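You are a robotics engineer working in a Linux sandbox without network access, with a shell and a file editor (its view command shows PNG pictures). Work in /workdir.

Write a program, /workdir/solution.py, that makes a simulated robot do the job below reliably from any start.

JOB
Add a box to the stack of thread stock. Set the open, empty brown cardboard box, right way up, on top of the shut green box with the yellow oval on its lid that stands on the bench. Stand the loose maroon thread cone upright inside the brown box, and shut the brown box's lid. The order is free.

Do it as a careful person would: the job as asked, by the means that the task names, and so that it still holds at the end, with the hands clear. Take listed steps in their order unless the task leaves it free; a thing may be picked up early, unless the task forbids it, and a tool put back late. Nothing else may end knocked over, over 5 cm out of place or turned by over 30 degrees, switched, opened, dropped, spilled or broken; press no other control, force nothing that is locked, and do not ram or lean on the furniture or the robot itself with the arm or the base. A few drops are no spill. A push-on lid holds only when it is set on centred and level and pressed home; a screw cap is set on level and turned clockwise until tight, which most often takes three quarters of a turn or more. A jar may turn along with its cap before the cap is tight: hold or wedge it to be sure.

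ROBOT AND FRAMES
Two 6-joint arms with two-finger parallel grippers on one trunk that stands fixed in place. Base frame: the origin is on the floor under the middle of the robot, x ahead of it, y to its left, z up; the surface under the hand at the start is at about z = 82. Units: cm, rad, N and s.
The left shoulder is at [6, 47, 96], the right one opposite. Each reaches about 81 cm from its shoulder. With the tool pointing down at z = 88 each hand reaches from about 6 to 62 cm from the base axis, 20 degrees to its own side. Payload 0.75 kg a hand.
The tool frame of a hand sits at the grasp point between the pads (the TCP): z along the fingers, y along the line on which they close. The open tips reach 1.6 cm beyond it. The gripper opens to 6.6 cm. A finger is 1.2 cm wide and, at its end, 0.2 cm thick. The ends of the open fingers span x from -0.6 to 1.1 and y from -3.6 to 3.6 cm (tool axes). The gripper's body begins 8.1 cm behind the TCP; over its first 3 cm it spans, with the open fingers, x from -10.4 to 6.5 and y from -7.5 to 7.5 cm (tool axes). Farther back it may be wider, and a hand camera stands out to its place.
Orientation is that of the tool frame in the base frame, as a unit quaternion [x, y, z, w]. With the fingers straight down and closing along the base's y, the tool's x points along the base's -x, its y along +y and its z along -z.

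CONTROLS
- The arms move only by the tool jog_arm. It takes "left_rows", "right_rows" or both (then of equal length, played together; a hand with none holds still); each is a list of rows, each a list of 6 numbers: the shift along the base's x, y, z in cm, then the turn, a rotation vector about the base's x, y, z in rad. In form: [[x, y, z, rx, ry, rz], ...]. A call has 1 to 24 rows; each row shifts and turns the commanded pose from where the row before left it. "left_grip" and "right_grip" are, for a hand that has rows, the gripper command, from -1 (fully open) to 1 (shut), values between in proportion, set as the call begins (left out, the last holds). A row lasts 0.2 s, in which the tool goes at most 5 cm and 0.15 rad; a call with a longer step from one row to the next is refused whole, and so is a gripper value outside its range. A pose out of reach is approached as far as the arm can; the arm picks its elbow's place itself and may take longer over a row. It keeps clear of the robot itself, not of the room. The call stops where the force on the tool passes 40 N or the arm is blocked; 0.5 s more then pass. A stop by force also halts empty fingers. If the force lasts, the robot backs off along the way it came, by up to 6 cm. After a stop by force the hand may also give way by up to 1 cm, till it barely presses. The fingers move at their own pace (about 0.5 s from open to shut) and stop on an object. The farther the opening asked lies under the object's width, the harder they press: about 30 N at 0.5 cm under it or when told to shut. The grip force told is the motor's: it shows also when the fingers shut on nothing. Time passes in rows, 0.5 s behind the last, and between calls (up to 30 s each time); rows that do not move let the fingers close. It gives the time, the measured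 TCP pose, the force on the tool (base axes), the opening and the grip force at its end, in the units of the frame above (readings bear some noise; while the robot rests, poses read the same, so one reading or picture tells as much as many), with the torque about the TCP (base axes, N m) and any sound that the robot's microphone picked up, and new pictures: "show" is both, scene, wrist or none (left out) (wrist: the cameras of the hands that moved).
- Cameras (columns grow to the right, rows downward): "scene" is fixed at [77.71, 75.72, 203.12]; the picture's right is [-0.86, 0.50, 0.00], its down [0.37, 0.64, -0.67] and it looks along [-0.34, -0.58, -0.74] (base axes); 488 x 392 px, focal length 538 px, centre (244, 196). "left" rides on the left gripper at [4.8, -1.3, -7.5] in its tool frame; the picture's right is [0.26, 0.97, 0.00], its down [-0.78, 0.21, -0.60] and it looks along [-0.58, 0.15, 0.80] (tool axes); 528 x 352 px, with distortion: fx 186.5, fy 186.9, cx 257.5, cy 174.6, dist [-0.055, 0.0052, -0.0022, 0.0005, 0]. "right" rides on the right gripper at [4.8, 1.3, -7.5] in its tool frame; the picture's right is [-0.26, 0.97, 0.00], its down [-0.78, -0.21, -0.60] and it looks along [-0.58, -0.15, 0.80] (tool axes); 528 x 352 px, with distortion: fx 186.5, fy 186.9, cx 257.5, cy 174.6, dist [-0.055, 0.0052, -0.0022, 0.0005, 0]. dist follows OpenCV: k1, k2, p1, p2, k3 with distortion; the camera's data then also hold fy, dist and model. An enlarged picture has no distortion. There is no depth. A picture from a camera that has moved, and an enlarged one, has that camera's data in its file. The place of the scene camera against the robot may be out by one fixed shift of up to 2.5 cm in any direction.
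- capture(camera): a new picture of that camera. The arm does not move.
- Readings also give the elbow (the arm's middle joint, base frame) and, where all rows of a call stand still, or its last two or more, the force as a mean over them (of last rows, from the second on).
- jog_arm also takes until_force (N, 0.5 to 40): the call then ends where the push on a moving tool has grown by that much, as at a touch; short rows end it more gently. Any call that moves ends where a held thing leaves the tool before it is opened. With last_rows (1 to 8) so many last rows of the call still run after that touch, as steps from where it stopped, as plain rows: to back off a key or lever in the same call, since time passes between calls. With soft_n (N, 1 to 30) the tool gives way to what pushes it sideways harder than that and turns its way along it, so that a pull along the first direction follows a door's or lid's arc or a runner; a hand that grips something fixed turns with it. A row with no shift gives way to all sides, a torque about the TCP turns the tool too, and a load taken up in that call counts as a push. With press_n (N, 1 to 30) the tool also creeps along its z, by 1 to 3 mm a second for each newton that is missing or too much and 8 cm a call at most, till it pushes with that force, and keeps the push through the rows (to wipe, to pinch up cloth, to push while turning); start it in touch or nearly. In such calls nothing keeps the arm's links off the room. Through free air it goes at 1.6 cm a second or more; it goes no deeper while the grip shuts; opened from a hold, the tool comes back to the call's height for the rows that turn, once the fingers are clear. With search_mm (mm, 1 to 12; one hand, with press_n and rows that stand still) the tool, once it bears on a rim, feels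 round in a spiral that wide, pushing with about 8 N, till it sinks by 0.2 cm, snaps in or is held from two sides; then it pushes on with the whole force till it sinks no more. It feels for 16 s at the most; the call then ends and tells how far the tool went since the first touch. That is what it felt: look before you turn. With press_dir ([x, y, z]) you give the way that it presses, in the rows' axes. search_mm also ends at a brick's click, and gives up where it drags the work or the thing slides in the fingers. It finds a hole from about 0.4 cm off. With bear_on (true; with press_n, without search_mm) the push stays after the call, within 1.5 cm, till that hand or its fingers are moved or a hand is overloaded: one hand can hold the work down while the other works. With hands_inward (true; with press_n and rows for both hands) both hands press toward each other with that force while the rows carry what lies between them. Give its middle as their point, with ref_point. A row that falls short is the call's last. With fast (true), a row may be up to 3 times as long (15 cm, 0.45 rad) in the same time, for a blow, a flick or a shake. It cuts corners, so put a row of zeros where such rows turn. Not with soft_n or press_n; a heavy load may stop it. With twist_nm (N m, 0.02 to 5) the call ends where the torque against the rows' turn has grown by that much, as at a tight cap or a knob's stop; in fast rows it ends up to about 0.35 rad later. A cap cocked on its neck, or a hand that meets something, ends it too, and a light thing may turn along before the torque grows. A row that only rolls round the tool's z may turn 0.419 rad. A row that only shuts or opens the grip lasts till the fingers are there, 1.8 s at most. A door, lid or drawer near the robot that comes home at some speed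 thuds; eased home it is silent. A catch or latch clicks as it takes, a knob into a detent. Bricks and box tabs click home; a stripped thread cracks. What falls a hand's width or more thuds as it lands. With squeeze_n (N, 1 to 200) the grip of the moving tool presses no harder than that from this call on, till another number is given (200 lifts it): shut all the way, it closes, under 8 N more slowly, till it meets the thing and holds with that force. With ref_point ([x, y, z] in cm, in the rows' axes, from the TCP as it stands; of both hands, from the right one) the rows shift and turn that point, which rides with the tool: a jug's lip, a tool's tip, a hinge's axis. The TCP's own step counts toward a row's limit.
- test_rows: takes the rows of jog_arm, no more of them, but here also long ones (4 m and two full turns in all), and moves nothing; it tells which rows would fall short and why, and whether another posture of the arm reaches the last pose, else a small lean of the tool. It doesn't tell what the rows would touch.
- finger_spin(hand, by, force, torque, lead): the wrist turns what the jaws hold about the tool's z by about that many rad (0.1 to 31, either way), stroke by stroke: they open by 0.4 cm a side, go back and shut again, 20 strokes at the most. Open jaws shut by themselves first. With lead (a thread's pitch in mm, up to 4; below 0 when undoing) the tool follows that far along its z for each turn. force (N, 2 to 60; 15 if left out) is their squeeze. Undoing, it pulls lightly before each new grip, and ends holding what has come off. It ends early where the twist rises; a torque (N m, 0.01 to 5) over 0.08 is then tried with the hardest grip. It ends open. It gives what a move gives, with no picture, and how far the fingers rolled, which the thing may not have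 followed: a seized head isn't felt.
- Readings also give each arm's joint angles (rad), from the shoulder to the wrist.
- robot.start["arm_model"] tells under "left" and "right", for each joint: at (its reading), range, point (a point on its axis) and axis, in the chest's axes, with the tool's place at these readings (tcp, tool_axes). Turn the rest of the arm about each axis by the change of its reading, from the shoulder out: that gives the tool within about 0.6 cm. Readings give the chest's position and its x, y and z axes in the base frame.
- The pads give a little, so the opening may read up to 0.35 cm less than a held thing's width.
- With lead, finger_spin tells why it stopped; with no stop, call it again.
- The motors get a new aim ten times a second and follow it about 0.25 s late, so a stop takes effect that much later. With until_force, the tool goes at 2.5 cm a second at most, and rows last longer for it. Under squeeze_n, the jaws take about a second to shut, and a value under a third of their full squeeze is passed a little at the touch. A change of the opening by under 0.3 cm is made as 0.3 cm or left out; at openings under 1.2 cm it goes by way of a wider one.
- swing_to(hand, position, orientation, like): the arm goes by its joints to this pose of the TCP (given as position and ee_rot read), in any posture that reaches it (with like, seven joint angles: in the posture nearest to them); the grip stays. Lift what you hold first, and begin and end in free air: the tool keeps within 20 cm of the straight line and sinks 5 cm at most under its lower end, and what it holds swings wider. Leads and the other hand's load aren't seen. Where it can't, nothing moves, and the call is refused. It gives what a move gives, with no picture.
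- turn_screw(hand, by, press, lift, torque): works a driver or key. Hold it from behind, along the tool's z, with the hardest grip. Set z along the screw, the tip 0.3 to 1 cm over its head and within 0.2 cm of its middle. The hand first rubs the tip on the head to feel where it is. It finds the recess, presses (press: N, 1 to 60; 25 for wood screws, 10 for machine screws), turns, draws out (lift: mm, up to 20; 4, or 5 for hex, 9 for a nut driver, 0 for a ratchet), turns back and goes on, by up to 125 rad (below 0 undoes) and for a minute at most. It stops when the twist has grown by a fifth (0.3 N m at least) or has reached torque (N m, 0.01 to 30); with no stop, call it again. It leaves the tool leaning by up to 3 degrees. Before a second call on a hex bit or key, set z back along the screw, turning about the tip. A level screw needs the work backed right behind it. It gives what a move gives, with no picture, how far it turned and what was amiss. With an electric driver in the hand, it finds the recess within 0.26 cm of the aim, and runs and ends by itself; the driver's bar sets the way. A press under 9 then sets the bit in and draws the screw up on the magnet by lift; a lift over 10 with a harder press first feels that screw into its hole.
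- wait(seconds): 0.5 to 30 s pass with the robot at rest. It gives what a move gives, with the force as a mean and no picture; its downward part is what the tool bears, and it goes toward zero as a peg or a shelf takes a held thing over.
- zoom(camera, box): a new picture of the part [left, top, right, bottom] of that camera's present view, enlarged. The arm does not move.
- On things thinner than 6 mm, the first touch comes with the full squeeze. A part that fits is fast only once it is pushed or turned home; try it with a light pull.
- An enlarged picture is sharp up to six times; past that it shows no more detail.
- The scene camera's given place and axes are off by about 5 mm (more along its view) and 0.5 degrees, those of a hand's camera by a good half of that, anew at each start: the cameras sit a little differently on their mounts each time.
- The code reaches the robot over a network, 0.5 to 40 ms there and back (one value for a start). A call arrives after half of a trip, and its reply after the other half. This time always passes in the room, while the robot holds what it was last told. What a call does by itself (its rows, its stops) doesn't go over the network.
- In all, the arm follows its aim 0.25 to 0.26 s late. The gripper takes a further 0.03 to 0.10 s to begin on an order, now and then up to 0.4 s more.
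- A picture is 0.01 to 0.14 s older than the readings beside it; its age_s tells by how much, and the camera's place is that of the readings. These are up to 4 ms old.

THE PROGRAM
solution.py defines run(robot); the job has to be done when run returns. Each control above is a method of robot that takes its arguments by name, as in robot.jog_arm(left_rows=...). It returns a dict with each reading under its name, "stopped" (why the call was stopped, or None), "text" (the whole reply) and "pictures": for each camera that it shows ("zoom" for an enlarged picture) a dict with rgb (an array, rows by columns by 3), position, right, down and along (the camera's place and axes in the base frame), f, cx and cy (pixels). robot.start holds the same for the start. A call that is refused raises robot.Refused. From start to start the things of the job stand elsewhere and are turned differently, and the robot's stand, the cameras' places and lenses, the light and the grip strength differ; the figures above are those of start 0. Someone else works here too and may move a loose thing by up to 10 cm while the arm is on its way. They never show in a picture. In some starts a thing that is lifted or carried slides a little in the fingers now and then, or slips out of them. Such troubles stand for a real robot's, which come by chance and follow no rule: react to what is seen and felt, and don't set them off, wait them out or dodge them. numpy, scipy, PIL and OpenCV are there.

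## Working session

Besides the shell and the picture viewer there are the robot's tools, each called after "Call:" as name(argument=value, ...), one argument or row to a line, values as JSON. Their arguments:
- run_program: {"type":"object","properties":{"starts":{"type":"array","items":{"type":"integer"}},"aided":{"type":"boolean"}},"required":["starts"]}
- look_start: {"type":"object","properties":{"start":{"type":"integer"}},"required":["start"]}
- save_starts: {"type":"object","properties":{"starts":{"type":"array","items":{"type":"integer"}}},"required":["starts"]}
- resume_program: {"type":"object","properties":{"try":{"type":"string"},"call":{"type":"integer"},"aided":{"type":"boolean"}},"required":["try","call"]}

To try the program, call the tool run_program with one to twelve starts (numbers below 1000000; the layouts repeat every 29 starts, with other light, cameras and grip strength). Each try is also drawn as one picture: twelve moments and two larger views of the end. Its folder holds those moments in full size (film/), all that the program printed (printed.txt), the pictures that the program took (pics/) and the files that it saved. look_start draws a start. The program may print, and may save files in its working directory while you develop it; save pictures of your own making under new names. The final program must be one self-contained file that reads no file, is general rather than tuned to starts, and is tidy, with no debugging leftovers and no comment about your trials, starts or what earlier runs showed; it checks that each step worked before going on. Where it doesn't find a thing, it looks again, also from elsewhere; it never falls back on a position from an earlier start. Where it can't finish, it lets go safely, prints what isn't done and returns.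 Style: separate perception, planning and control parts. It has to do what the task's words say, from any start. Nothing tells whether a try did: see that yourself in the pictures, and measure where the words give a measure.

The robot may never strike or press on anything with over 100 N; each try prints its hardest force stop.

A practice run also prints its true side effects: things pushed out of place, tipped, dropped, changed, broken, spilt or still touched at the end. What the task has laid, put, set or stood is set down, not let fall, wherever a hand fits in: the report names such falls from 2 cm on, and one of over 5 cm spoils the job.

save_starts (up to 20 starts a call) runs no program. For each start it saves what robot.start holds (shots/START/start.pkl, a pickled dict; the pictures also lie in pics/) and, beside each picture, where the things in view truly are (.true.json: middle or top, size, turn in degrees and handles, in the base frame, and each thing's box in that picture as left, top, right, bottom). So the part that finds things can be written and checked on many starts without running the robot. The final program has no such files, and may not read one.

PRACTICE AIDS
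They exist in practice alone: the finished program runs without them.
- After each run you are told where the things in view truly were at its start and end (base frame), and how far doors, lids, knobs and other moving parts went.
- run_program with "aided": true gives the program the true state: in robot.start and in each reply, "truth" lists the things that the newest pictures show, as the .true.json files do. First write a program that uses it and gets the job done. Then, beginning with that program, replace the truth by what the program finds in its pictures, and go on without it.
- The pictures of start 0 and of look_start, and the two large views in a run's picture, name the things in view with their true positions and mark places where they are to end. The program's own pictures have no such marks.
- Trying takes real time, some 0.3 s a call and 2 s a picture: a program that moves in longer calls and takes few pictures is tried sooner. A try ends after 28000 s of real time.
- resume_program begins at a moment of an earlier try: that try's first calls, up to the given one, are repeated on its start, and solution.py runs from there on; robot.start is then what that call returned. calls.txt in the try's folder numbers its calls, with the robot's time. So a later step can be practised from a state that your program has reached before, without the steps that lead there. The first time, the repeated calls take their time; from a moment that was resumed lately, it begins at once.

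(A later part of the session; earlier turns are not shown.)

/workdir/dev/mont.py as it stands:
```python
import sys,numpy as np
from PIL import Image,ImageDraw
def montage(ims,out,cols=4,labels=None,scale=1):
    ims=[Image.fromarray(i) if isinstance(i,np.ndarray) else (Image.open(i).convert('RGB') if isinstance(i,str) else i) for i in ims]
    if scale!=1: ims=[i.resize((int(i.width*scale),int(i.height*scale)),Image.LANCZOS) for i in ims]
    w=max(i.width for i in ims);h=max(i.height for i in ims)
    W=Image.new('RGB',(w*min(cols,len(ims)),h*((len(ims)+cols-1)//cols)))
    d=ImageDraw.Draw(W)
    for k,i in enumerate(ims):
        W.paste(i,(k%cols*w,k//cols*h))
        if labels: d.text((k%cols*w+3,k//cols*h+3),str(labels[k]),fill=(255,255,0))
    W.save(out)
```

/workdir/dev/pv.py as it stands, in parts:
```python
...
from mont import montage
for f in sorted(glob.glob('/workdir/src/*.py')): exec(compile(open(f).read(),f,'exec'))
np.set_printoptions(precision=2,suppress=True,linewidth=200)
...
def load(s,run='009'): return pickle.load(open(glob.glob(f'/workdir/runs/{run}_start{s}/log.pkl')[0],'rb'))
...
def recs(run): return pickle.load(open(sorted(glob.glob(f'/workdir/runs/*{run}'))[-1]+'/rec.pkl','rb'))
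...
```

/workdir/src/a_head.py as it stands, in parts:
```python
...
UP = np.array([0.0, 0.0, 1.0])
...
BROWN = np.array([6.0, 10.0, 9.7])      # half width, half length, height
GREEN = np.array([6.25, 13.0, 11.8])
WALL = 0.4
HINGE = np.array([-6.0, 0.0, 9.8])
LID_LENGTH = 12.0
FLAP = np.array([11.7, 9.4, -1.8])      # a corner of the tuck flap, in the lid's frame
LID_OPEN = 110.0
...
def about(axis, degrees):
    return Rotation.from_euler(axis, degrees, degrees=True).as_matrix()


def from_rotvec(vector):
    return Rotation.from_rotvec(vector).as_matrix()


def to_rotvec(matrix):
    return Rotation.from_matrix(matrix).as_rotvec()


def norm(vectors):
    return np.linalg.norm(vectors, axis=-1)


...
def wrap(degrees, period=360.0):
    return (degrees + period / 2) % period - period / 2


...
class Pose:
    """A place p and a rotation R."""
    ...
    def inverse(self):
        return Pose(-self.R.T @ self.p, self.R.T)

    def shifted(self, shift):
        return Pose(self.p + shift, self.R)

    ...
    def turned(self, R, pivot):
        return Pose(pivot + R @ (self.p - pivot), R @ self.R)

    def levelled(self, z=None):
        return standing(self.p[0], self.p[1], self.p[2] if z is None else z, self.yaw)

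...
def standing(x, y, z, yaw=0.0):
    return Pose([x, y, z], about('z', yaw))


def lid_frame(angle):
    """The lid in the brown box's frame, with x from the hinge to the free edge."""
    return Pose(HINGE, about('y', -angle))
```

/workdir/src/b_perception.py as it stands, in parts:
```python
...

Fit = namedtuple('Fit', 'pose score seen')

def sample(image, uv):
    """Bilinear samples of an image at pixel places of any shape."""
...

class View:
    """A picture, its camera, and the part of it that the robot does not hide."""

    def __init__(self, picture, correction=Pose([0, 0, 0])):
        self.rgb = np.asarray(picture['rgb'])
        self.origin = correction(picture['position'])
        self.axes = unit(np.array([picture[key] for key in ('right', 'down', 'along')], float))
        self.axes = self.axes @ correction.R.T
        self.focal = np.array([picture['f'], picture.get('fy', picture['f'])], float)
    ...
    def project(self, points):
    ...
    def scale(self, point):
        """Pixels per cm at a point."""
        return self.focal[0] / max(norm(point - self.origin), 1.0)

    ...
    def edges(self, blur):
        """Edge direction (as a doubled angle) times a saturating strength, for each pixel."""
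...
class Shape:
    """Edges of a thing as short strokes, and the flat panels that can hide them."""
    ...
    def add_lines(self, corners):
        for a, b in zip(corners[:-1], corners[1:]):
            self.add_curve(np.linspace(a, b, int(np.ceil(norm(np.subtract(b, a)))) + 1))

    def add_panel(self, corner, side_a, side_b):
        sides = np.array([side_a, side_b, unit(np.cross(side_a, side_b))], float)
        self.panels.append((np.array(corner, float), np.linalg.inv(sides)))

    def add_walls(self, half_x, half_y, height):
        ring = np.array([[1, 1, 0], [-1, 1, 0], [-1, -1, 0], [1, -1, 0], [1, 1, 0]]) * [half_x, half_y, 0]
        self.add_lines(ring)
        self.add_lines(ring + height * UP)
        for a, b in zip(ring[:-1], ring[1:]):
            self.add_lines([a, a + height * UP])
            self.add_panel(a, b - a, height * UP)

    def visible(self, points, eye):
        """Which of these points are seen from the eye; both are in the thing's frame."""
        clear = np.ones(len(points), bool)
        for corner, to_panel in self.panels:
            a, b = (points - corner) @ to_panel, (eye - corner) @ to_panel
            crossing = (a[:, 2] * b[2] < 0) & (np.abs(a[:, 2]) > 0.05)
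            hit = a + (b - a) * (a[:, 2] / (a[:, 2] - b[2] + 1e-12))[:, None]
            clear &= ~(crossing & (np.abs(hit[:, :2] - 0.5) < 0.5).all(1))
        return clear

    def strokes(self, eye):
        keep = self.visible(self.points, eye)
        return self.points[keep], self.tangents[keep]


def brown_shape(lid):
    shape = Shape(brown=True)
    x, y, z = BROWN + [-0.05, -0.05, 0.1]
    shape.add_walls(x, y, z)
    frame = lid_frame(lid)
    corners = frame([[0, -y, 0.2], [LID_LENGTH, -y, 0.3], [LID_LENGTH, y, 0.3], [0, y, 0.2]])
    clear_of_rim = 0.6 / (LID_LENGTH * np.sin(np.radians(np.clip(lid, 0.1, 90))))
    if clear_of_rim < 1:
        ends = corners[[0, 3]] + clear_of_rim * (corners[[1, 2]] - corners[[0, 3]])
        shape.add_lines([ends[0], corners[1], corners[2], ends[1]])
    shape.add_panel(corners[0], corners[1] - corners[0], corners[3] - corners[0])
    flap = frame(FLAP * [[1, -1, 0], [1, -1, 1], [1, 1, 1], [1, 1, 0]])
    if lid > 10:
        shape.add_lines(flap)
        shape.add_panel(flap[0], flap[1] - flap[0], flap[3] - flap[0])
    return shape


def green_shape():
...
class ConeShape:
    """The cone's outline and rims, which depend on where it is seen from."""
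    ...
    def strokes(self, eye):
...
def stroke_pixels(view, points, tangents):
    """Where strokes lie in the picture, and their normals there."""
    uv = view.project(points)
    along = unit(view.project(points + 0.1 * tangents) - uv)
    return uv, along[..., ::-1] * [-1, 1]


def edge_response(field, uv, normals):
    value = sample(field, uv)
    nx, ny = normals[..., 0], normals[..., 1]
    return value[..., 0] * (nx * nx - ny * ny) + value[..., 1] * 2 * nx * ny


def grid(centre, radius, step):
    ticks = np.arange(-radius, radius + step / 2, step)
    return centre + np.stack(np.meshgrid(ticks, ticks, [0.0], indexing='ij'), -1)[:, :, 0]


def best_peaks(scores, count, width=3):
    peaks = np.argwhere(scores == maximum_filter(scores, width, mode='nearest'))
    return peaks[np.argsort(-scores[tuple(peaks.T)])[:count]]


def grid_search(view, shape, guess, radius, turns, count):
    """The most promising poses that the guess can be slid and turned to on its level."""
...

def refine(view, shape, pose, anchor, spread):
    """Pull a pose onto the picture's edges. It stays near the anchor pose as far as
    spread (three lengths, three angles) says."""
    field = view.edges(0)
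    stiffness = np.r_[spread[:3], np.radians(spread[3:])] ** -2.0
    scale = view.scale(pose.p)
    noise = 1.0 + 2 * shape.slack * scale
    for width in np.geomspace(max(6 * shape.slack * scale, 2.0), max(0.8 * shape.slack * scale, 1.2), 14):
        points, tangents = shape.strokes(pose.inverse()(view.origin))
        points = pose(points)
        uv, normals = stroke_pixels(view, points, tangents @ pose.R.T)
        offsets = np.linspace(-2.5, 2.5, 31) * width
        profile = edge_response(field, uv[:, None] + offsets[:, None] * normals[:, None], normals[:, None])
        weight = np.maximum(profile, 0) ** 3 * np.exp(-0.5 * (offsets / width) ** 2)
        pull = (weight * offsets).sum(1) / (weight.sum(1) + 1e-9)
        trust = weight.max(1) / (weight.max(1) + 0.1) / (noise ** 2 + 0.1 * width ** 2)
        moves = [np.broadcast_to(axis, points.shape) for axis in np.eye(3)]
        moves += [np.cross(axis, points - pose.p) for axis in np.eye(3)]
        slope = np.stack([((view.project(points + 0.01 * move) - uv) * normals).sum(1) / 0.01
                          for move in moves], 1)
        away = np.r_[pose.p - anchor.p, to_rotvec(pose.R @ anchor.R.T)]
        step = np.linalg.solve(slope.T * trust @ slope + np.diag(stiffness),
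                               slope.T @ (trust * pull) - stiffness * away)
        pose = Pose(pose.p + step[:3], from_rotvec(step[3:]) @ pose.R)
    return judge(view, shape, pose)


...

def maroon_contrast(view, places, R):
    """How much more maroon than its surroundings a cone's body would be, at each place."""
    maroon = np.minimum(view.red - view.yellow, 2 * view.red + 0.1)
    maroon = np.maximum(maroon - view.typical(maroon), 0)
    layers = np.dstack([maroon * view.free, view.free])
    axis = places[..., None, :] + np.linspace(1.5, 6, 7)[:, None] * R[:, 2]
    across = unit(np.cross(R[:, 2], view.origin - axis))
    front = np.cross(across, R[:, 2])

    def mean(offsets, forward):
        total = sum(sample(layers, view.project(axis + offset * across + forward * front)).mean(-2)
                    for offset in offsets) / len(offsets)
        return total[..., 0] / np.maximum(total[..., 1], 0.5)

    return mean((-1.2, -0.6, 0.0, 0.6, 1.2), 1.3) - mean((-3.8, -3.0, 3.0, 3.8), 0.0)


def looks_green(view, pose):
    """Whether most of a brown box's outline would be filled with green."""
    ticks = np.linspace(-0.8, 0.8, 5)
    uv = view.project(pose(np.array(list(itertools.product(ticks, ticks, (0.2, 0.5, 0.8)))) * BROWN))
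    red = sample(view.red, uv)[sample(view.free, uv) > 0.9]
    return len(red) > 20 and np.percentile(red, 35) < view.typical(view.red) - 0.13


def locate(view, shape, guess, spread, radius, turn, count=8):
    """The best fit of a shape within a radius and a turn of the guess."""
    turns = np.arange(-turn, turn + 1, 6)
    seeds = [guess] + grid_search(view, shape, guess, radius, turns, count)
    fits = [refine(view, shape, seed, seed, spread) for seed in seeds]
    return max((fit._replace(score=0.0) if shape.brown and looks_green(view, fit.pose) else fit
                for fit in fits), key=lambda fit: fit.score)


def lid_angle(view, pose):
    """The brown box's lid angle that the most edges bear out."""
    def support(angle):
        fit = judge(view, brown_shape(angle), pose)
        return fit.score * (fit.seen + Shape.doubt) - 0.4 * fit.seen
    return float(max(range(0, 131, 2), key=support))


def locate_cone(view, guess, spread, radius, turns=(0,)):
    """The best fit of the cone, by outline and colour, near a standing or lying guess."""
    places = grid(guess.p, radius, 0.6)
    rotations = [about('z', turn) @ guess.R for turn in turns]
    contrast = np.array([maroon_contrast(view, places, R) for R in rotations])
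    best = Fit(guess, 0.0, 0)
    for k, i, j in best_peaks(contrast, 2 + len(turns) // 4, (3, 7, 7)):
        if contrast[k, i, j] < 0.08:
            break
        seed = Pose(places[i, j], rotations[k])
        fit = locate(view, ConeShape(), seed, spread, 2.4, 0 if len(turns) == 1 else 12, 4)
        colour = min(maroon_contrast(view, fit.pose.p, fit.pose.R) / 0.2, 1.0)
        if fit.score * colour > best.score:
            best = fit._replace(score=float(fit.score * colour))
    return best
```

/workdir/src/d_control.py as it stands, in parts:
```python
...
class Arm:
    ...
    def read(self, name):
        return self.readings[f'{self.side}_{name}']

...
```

View /workdir/pics/z.png

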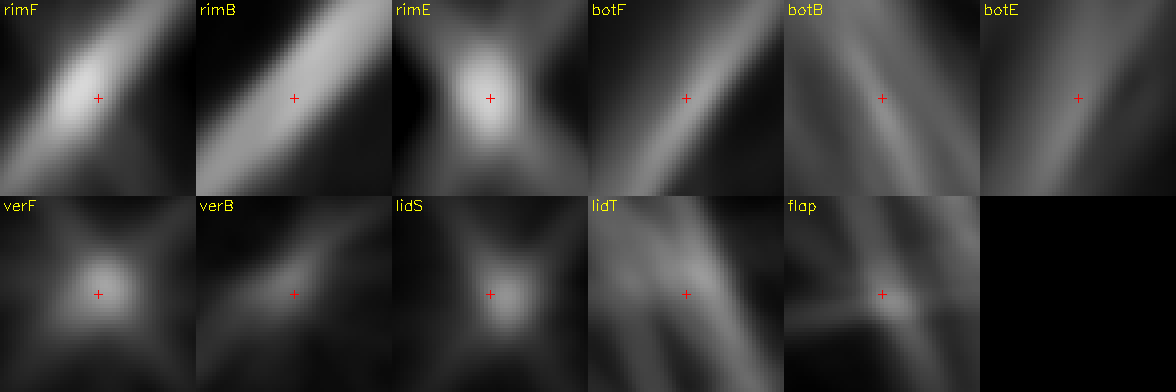

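```bash
cd /workdir; cat > dev/ed.py <<'EOF'
A,B,E,C,D,J=['/workdir/src/'+n+'.py' for n in('a_head','b_perception','bb_eyes','c_planning','d_control','e_job')]
def sub(path,old,new,count=1):
    s=open(path).read(); assert old in s,(path,old[:70]); open(path,'w').write(s.replace(old,new,count))
def between(path,a,b,new):
    s=open(path).read(); i=s.index(a); j=s.index(b,i) if b else len(s); open(path,'w').write(s[:i]+new+s[j:])
EOF
cp -r src src_v1; python - <<'EOF'
import sys; sys.path.insert(0,'dev')
from ed import *
sub(A,"WALL = 0.4","WALL = 0.3")
sub(A,"LID_LENGTH = 12.0\nFLAP = np.array([11.7, 9.4, -1.8]) ","LID_LENGTH = 12.15\nFLAP = np.array([11.8, 9.4, -1.85])")
between(B,"    def add_walls","    def visible",'''    def add_walls(self, half_x, half_y, height):
        ring = rectangle(half_x, half_y)
        for a, b in zip(ring[:-1], ring[1:]):
            self.add_panel(a, b - a, height * UP)

    def add_corners(self, half_x, half_y, bottom, top):
        """The edges of a box, but for those round its top."""
        ring = rectangle(half_x, half_y)
        self.add_lines(ring + bottom * UP)
        for corner in ring[:-1]:
            self.add_lines([corner + bottom * UP, corner + top * UP])

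''')
sub(B,"class View:",'''def rectangle(half_x, half_y):
    return np.array([[1, 1, 0], [-1, 1, 0], [-1, -1, 0], [1, -1, 0], [1, 1, 0]]) * [half_x, half_y, 0]


class View:''')
between(B,"def brown_shape","    clear_of_rim",'''def brown_shape(lid):
    shape = Shape(brown=True)
    x, y, z = BROWN
    shape.add_walls(x - WALL / 2, y - WALL / 2, z)
    shape.add_corners(x + 0.05, y + 0.05, 0, z)
    shape.add_corners(x - WALL, y - WALL, WALL, z)
    shape.add_lines(rectangle(x - 0.1, y - 0.05) + (z + 0.1) * UP)
    frame, y = lid_frame(lid), y + 0.15
    corners = frame([[0, -y, 0.1], [LID_LENGTH, -y, 0.15], [LID_LENGTH, y, 0.15], [0, y, 0.1]])
''')
sub(B,"    shape.add_walls(x, y, z)\n    shape.add_panel([-x","    shape.add_walls(x, y, z)\n    shape.add_corners(x, y, 0, z)\n    shape.add_lines(rectangle(x, y) + z * UP)\n    shape.add_panel([-x")
sub(B,"Fit = namedtuple('Fit', 'pose score seen')","Fit = namedtuple('Fit', 'pose score seen surprise', defaults=[0.0])")
sub(B,'''        """Pixels per cm at a point."""
        return self.focal[0] / max(norm(point - self.origin), 1.0)''','''        """Pixels per cm at a point."""
        return self.focal[0] / np.maximum(norm(point - self.origin), 3.0)''')
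between(B,"def refine(","def maroon_contrast",'''class Belief:
    """Where a thing is expected, and by how much it may seem off: in place, height and bearing,
    and by a swing about a pivot, as when the hand that bears the camera or the thing is skewed."""

    def __init__(self, pose, place, bearing, height=0.05, swing=0.5, pivot=None):
        self.pose, self.place, self.bearing = pose, place, bearing
        lever = np.zeros(3) if pivot is None else pose.p - pivot
        self.swings = np.hstack([np.cross(np.eye(3), lever), np.eye(3)])
        self.swing = np.radians(swing)
        own = np.r_[place, place, height, np.radians([0.2, 0.2, bearing])]
        self.arguments = height, swing, pivot
        self.stiffness = np.linalg.inv(np.diag(own ** 2) + self.swing ** 2 * self.swings.T @ self.swings)

    def moved(self, pose, place=None, bearing=None):
        return Belief(pose, place or self.place, bearing or self.bearing, *self.arguments)

    def offset(self, pose):
        return np.r_[pose.p - self.pose.p, to_rotvec(pose.R @ self.pose.R.T)]

    def surprise(self, pose):
        return float(self.offset(pose) @ self.stiffness @ self.offset(pose))

    def swing_shown(self, pose):
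        """The likeliest swing, given that the thing appears in this pose."""
        return from_rotvec(self.swing ** 2 * self.swings @ self.stiffness @ self.offset(pose))


def merit(fit):
    return fit.score - 0.004 * fit.surprise


def refine(view, shape, pose, belief):
    """Pull a pose onto the picture's edges, as far as the belief lets it go."""
    field = view.edges(0)
    for reach in np.geomspace(5 * shape.slack, 0.8 * shape.slack, 14):
        points, tangents = shape.strokes(pose.inverse()(view.origin))
        points = pose(points)
        uv, normals = stroke_pixels(view, points, tangents @ pose.R.T)
        scale = view.scale(points)
        width = np.maximum(reach * scale, 1.2)
        steps = np.linspace(-2.5, 2.5, 41)
        offsets = steps * width[:, None]
        profile = edge_response(field, uv[:, None] + offsets[..., None] * normals[:, None], normals[:, None])
        weight = np.maximum(profile, 0) ** 3 * np.exp(-0.5 * steps ** 2)
        pull = (weight * offsets).sum(1) / (weight.sum(1) + 1e-9)
        trust = weight.max(1) / (weight.max(1) + 0.1) / ((1 + 2 * shape.slack * scale) ** 2 + 0.1 * width ** 2)
        moves = [np.broadcast_to(axis, points.shape) for axis in np.eye(3)]
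        moves += [np.cross(axis, points - pose.p) for axis in np.eye(3)]
        slope = np.stack([((view.project(points + 0.01 * move) - uv) * normals).sum(1) / 0.01
                          for move in moves], 1)
        step = np.linalg.solve(slope.T * trust @ slope + belief.stiffness,
                               slope.T @ (trust * pull) - belief.stiffness @ belief.offset(pose))
        pose = Pose(pose.p + step[:3], from_rotvec(step[3:]) @ pose.R)
    return judge(view, shape, pose)._replace(surprise=belief.surprise(pose))


def judge(view, shape, pose):
    """How well the edges in view bear a pose out, and how many cm of edge are in view."""
    points, tangents = shape.strokes(pose.inverse()(view.origin))
    points = pose(points)
    uv, normals = stroke_pixels(view, points, tangents @ pose.R.T)
    free = sample(view.free, uv) > 0.9
    offsets = np.linspace(-1, 1, 7) * np.maximum(shape.slack * view.scale(points), 1.0)[:, None]
    profile = edge_response(view.edges(0), uv[:, None] + offsets[..., None] * normals[:, None],
                            normals[:, None])
    return Fit(pose, float(profile.max(1)[free].sum() / (free.sum() + shape.doubt)), int(free.sum()))


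''')
between(B,"def locate(view","def lid_angle",'''def locate(view, shape, belief, radius=0.0, turn=0, count=6):
    """The best fit of a shape. With a radius the thing may lie anywhere within it and within
    that turn; without, it keeps to the belief."""
    seeds = [belief.pose] + grid_search(view, shape, belief.pose, radius or 1.5 + 2 * belief.place,
                                        np.arange(-(turn or 6), (turn or 6) + 1, 6), count)
    fits = [refine(view, shape, seed, belief.moved(seed, 4, 10) if radius else belief) for seed in seeds]
    return max((fit._replace(score=0.0) if shape.brown and looks_green(view, fit.pose) else fit
                for fit in fits), key=merit)


''')
between(B,"def locate_cone",None,'''def locate_cone(view, belief, radius, turns=(0,)):
    """The best fit of the cone, by outline and colour, near a standing or lying guess."""
    places = grid(belief.pose.p, radius, 0.6)
    rotations = [about('z', turn) @ belief.pose.R for turn in turns]
    contrast = np.array([maroon_contrast(view, places, R) for R in rotations])
    best = Fit(belief.pose, 0.0, 0)
    for k, i, j in best_peaks(contrast, 2 + len(turns) // 4, (3, 7, 7)):
        if contrast[k, i, j] < 0.08:
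            break
        seed = belief.moved(Pose(places[i, j], rotations[k]))
        fit = locate(view, ConeShape(), seed, 2.4, 12 if len(turns) > 1 else 0, 4)
        colour = min(maroon_contrast(view, fit.pose.p, fit.pose.R) / 0.2, 1.0)
        if fit.score * colour > best.score:
            best = fit._replace(score=float(fit.score * colour))
    return best
''')
EOF
cat > dev/t12.py <<'EOF'
from pv import *
np.set_printoptions(precision=1,suppress=True,linewidth=200,formatter={'float':lambda x:'%5.1f'%x})
def tool_from(pic,side):
    st=pickle.load(open('/workdir/shots/0/start.pkl','rb')); v=View(st['pictures'][side])
    mount=Pose(v.origin,v.axes.T).inverse()@Pose(st[side+'_position'],Rotation.from_quat(st[side+'_ee_rot']).as_matrix())
    v=View(pic); return Pose(v.origin,v.axes.T)@mount
rng=np.random.default_rng(0)
for run in sys.argv[1:]:
    skew={'left':np.eye(3),'right':np.eye(3)}; last={}; ph=None; est=None; cnt=0
    for r in recs(run):
        if r['kind']=='C' or r['pic'].get('dist') is None: 
            if r['kind']!='C': est=None
            continue
        side='left' if r['phase'] in('take_cone','put_cone') else 'right'
        t=r['truth'][r['kind']]
        if t['tilt']>0: continue
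        T=standing(*t['centre'][:2],t['centre'][2]-(4.85 if r['kind']=='B' else 5.7),t['yaw'])
        tool=tool_from(r['pic'],side)
        v=View(r['pic'],Pose([0,0,0]).turned(skew[side],tool.p)); v.free=r['free'].astype(np.float32)
        sw=3.5 if side not in last else min(1+.06*norm(tool.p-last[side].p)+2*norm(to_rotvec(tool.R@last[side].R.T)),3)
        if est is None or r['kind']=='G': g=T.shifted([*rng.normal(0,.8,2),0]); b=Belief(g,1.2,1.2,.45,sw,tool.p)
        else: g=est; b=Belief(g,.6,.8,.3,sw,tool.p)
        sh=brown_shape(r['truth'].get('L',{'now':110})['now']) if r['kind']=='B' else green_shape()
        f=locate(v,sh,b); w=locate(v,sh,b,6,18)
        W=b.swing_shown(f.pose); est=f.pose.turned(W.T,tool.p).levelled(); skew[side]=W.T@skew[side]; last[side]=tool
        cnt+=1
        if cnt<14: print(run[-2:],r['n'],side[0],r['kind'],'%.2f/%3d s%4.1f (wide %.2f s%4.1f %.1f)'%(f.score,f.seen,f.surprise,w.score,w.surprise,norm(w.pose.p-f.pose.p)),'sw%.1f'%sw,'err',est.p-T.p,'y%3.0f'%wrap(est.yaw-T.yaw),'skew',np.degrees(to_rotvec(skew[side])))
EOF
cd dev; python t12.py 013_start2 013_start8 013_start10 013_start1 013_start3
```

```text
t2 7 l G 0.74/111 s 1.2 (wide 0.75 s 0.6 0.3) sw3.5 err [  0.5   0.5  -0.3] y -0 skew [ -1.5  -0.8   1.3]
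t2 16 r B 0.62/183 s 5.8 (wide 0.61 s 4.5 0.2) sw3.5 err [ -0.8   1.3  -0.2] y -0 skew [  2.1   5.8  -0.0]
t2 17 r B 0.58/ 81 s 8.0 (wide 0.60 s 5.6 0.4) sw2.0 err [ -0.2   0.3  -0.0] y -0 skew [ -0.3   2.8  -1.2]
t2 20 r B 0.66/202 s 2.3 (wide 0.65 s 1.7 0.1) sw2.0 err [ -0.5   1.0  -0.2] y -0 skew [  1.2   4.6  -0.2]
t2 21 r B 0.57/ 82 s 5.0 (wide 0.59 s 3.1 0.5) sw2.0 err [  0.0   0.3  -0.0] y -0 skew [ -0.5   2.3  -1.5]
t2 24 r B 0.65/200 s 3.8 (wide 0.65 s 2.8 0.2) sw2.0 err [ -0.3   0.9  -0.2] y -0 skew [  1.0   4.3  -0.4]
t2 25 r B 0.57/ 82 s 4.5 (wide 0.59 s 2.8 0.3) sw2.0 err [  0.1   0.3  -0.0] y -0 skew [ -0.5   1.9  -1.7]
t2 28 r B 0.63/176 s 1.8 (wide 0.65 s 3.1 0.5) sw2.0 err [ -0.1   0.3   0.1] y -0 skew [ -1.1   2.9  -1.8]
t2 29 r B 0.59/ 80 s 0.8 (wide 0.60 s 0.4 0.3) sw2.0 err [ -0.0  -0.0   0.2] y -0 skew [ -1.5   1.7  -2.1]
t2 32 r B 0.62/176 s 0.5 (wide 0.64 s 4.1 0.5) sw2.0 err [ -0.1   0.2   0.1] y -0 skew [ -1.3   2.5  -1.7]
t2 33 r B 0.59/ 80 s 0.4 (wide 0.60 s 0.3 0.5) sw2.0 err [ -0.0   0.0   0.2] y -0 skew [ -1.1   2.1  -2.2]
t2 36 r B 0.66/202 s 5.7 (wide 0.66 s 3.3 0.1) sw2.0 err [ -0.5   0.8  -0.3] y -1 skew [  0.9   4.6  -0.7]
t2 37 r B 0.58/ 80 s 4.7 (wide 0.61 s 2.9 0.4) sw2.0 err [ -0.1   0.2  -0.1] y -0 skew [ -0.5   2.1  -1.9]
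t8 7 l G 0.67/ 99 s 2.9 (wide 0.67 s 1.5 0.1) sw3.5 err [ -1.0   0.1  -0.4] y  0 skew [  3.4  -2.7   2.3]
t8 14 r B 0.65/159 s 2.9 (wide 0.67 s 0.9 0.2) sw3.5 err [ -0.8   0.8  -0.1] y -0 skew [  1.6   1.0   0.1]
t8 15 r B 0.64/110 s 6.5 (wide 0.65 s 2.9 0.1) sw2.9 err [  0.0  -0.1  -0.2] y -0 skew [ -1.0  -2.2  -1.4]
t8 18 r B 0.67/156 s 0.2 (wide 0.66 s 2.0 0.4) sw2.9 err [  0.1  -0.4  -0.1] y  0 skew [ -0.8  -1.3  -1.6]
t8 19 r B 0.64/107 s 0.6 (wide 0.65 s 1.1 0.0) sw2.9 err [  0.1  -0.4  -0.1] y  0 skew [ -2.0  -3.0  -1.5]
t8 22 r B 0.65/156 s 4.1 (wide 0.65 s 1.7 0.0) sw2.9 err [ -0.2   0.2  -0.1] y  0 skew [  0.1  -0.5  -0.5]
t8 23 r B 0.65/109 s 1.9 (wide 0.65 s 1.2 0.1) sw2.9 err [  0.1  -0.3  -0.1] y  0 skew [ -1.6  -2.6  -1.3]
t8 26 r B 0.66/179 s 3.9 (wide 0.66 s 0.9 0.1) sw3.0 err [  0.4  -0.3  -0.5] y  0 skew [  1.3  -4.4  -0.8]
t8 27 r B 0.59/109 s 2.7 (wide 0.60 s 1.6 0.0) sw1.9 err [  0.1  -0.9  -0.4] y  0 skew [ -0.6  -3.3  -0.5]
t8 39 l B 0.45/116 s 1.6 (wide 0.45 s 0.5 0.0) sw3.0 err [ -0.2   0.2  -0.1] y -0 skew [  1.3  -2.9   1.7]
t8 41 l B 0.44/127 s 1.7 (wide 0.44 s 1.4 0.2) sw1.9 err [  0.3  -0.2  -0.1] y -0 skew [  1.8  -1.5   1.2]
t8 42 l B 0.43/ 89 s 1.1 (wide 0.37 s 2.0 1.1) sw1.6 err [  0.2  -0.3  -0.0] y  0 skew [  0.8  -2.6   0.6]
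t8 46 r B 0.71/108 s 4.1 (wide 0.72 s 3.7 0.1) sw3.0 err [  0.7  -0.0   0.5] y  0 skew [ -3.0   0.4  -0.1]
10 7 l G 0.71/106 s 1.5 (wide 0.71 s 0.7 0.2) sw3.5 err [ -0.5  -0.3  -0.2] y -0 skew [  2.2  -0.5   2.4]
10 14 r B 0.52/133 s 1.3 (wide 0.58 s 1.6 7.3) sw3.5 err [ -0.5   0.7  -0.1] y -0 skew [  2.7   0.7  -0.6]
10 15 r B 0.52/ 90 s 2.0 (wide 0.54 s 5.2 7.5) sw2.8 err [ -0.6   0.5  -0.3] y -0 skew [  0.8  -1.4   1.3]
10 18 r B 0.59/120 s 1.4 (wide 0.57 s 0.6 0.4) sw2.9 err [ -0.5   0.2   0.0] y  0 skew [ -0.7  -0.5  -0.5]
10 19 r B 0.66/143 s 1.2 (wide 0.66 s 0.4 0.1) sw3.0 err [ -0.2  -0.2   0.1] y  0 skew [ -1.3   0.6   0.4]
10 20 r B 0.54/139 s 1.5 (wide 0.53 s 6.1 1.2) sw3.0 err [ -0.4   0.3   0.1] y  0 skew [  0.3  -0.7  -0.4]
10 21 r B 0.56/ 83 s11.9 (wide 0.55 s 1.5 2.6) sw2.8 err [ -0.6  -0.4   0.7] y -0 skew [ -2.4  -4.1   5.8]
10 24 r B 0.62/131 s 5.3 (wide 0.62 s 0.9 0.0) sw2.8 err [ -0.1   0.1   0.3] y  1 skew [ -2.2  -2.3   0.7]
10 25 r B 0.66/143 s 1.0 (wide 0.66 s 0.8 0.0) sw3.0 err [ -0.0  -0.2   0.4] y  1 skew [ -1.6   0.1   0.9]
10 26 r B 0.65/115 s 0.3 (wide 0.65 s 0.2 0.0) sw3.0 err [  0.2  -0.0   0.3] y  1 skew [ -2.1  -0.8   0.8]
10 29 r B 0.62/150 s 2.4 (wide 0.60 s 0.8 0.2) sw3.0 err [ -0.2   0.0   0.1] y  0 skew [ -1.2  -1.3  -0.5]
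10 30 r B 0.62/ 98 s 7.4 (wide 0.57 s 1.8 3.0) sw2.9 err [ -0.5  -0.4   0.4] y -0 skew [ -2.1  -3.6   5.8]
10 33 r B 0.62/127 s 4.3 (wide 0.60 s 0.7 0.1) sw2.9 err [ -0.2   0.4   0.3] y  1 skew [ -1.8  -2.2   0.9]
t1 7 l G 0.67/109 s 1.4 (wide 0.67 s 1.3 0.1) sw3.5 err [  0.3  -0.1  -0.2] y  0 skew [  2.4  -2.0  -1.9]
t1 14 r B 0.71/180 s 3.9 (wide 0.69 s 1.7 0.3) sw3.5 err [ -0.0   0.6   0.0] y -0 skew [ -1.3   2.8   1.2]
t1 15 r B 0.65/ 82 s 0.6 (wide 0.65 s 1.4 0.1) sw1.8 err [  0.2   0.6   0.2] y -0 skew [ -1.8   2.1   0.5]
t1 18 r B 0.70/182 s 0.5 (wide 0.69 s 0.4 0.0) sw3.0 err [  0.0   0.9   0.0] y  0 skew [ -2.4   0.4   0.2]
t1 19 r B 0.24/106 s 9.9 (wide 0.60 s 0.4 7.9) sw2.5 err [  6.9   5.5   0.4] y -9 skew [  1.0  -2.3   0.1]
t1 22 r B 0.70/191 s 5.1 (wide 0.71 s 2.5 0.0) sw2.9 err [ -0.0   0.9   0.2] y -0 skew [ -2.4   0.4  -0.4]
t1 23 r B 0.64/ 96 s 4.7 (wide 0.65 s 1.7 0.3) sw2.6 err [ -0.9   0.7  -0.2] y  0 skew [ -2.9  -2.0  -0.8]
t1 33 l B 0.45/ 97 s 1.9 (wide 0.45 s 1.0 0.2) sw3.0 err [  0.1  -0.2  -0.3] y -0 skew [  0.6  -3.7  -2.7]
t1 35 l B 0.40/ 83 s 6.7 (wide 0.40 s 6.1 0.1) sw1.9 err [  0.4  -0.3  -0.5] y  0 skew [  0.2   0.8  -3.5]
t1 36 l B 0.39/ 57 s 4.4 (wide 0.38 s 0.4 0.2) sw1.5 err [  1.3  -0.3  -0.5] y  0 skew [ -0.1   2.9  -3.9]
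t1 40 r B 0.72/102 s 3.1 (wide 0.72 s 1.2 0.0) sw3.0 err [  0.6   0.2   0.2] y -0 skew [ -1.5   0.1   1.8]
t1 41 r B 0.64/ 53 s 0.1 (wide 0.66 s 0.1 0.1) sw1.2 err [  0.7   0.0   0.3] y  1 skew [ -1.4   0.1   1.6]
t3 9 l G 0.70/116 s 1.4 (wide 0.70 s 1.0 0.5) sw3.5 err [ -0.8   0.4  -0.4] y -0 skew [ -0.6  -0.0  -0.7]
t3 16 l G 0.72/120 s 1.3 (wide 0.72 s 1.2 0.1) sw1.2 err [ -0.5   0.3  -0.4] y -0 skew [ -0.6  -0.7  -0.5]
t3 23 r B 0.60/175 s 1.4 (wide 0.60 s 0.7 0.0) sw3.5 err [  0.1   0.3   0.1] y -0 skew [ -2.8  -0.0   2.5]
t3 24 r B 0.53/103 s 0.7 (wide 0.53 s 0.6 0.0) sw1.9 err [  0.1   0.2   0.4] y -0 skew [ -3.0  -0.6   2.8]
t3 27 r B 0.75/187 s 0.9 (wide 0.75 s 0.3 0.0) sw3.0 err [  0.3   0.3  -0.1] y -0 skew [ -1.7  -0.7   3.0]
t3 28 r B 0.73/100 s 1.4 (wide 0.73 s 1.4 0.1) sw2.6 err [  0.3   0.1  -0.1] y -0 skew [  0.7  -2.1   3.1]
t3 38 l B 0.46/ 99 s 0.7 (wide 0.46 s 0.3 0.2) sw3.0 err [  0.4   0.4  -0.2] y  0 skew [ -1.4  -1.6  -0.8]
t3 40 l B 0.45/ 96 s 1.3 (wide 0.45 s 2.0 0.0) sw2.0 err [  0.4   0.4  -0.5] y -0 skew [ -1.6  -1.7   0.3]
t3 41 l B 0.40/ 82 s 0.3 (wide 0.40 s 0.3 0.0) sw1.4 err [  0.3   0.5  -0.6] y -0 skew [ -1.8  -1.7   0.4]
t3 45 r B 0.69/106 s 1.4 (wide 0.69 s 1.0 0.1) sw2.5 err [  0.6   0.0   0.3] y  0 skew [ -0.8  -2.8   2.5]
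t3 46 r B 0.60/ 52 s 0.2 (wide 0.63 s 2.4 0.2) sw1.2 err [  0.5   0.1   0.3] y  0 skew [ -0.7  -2.9   2.3]
```

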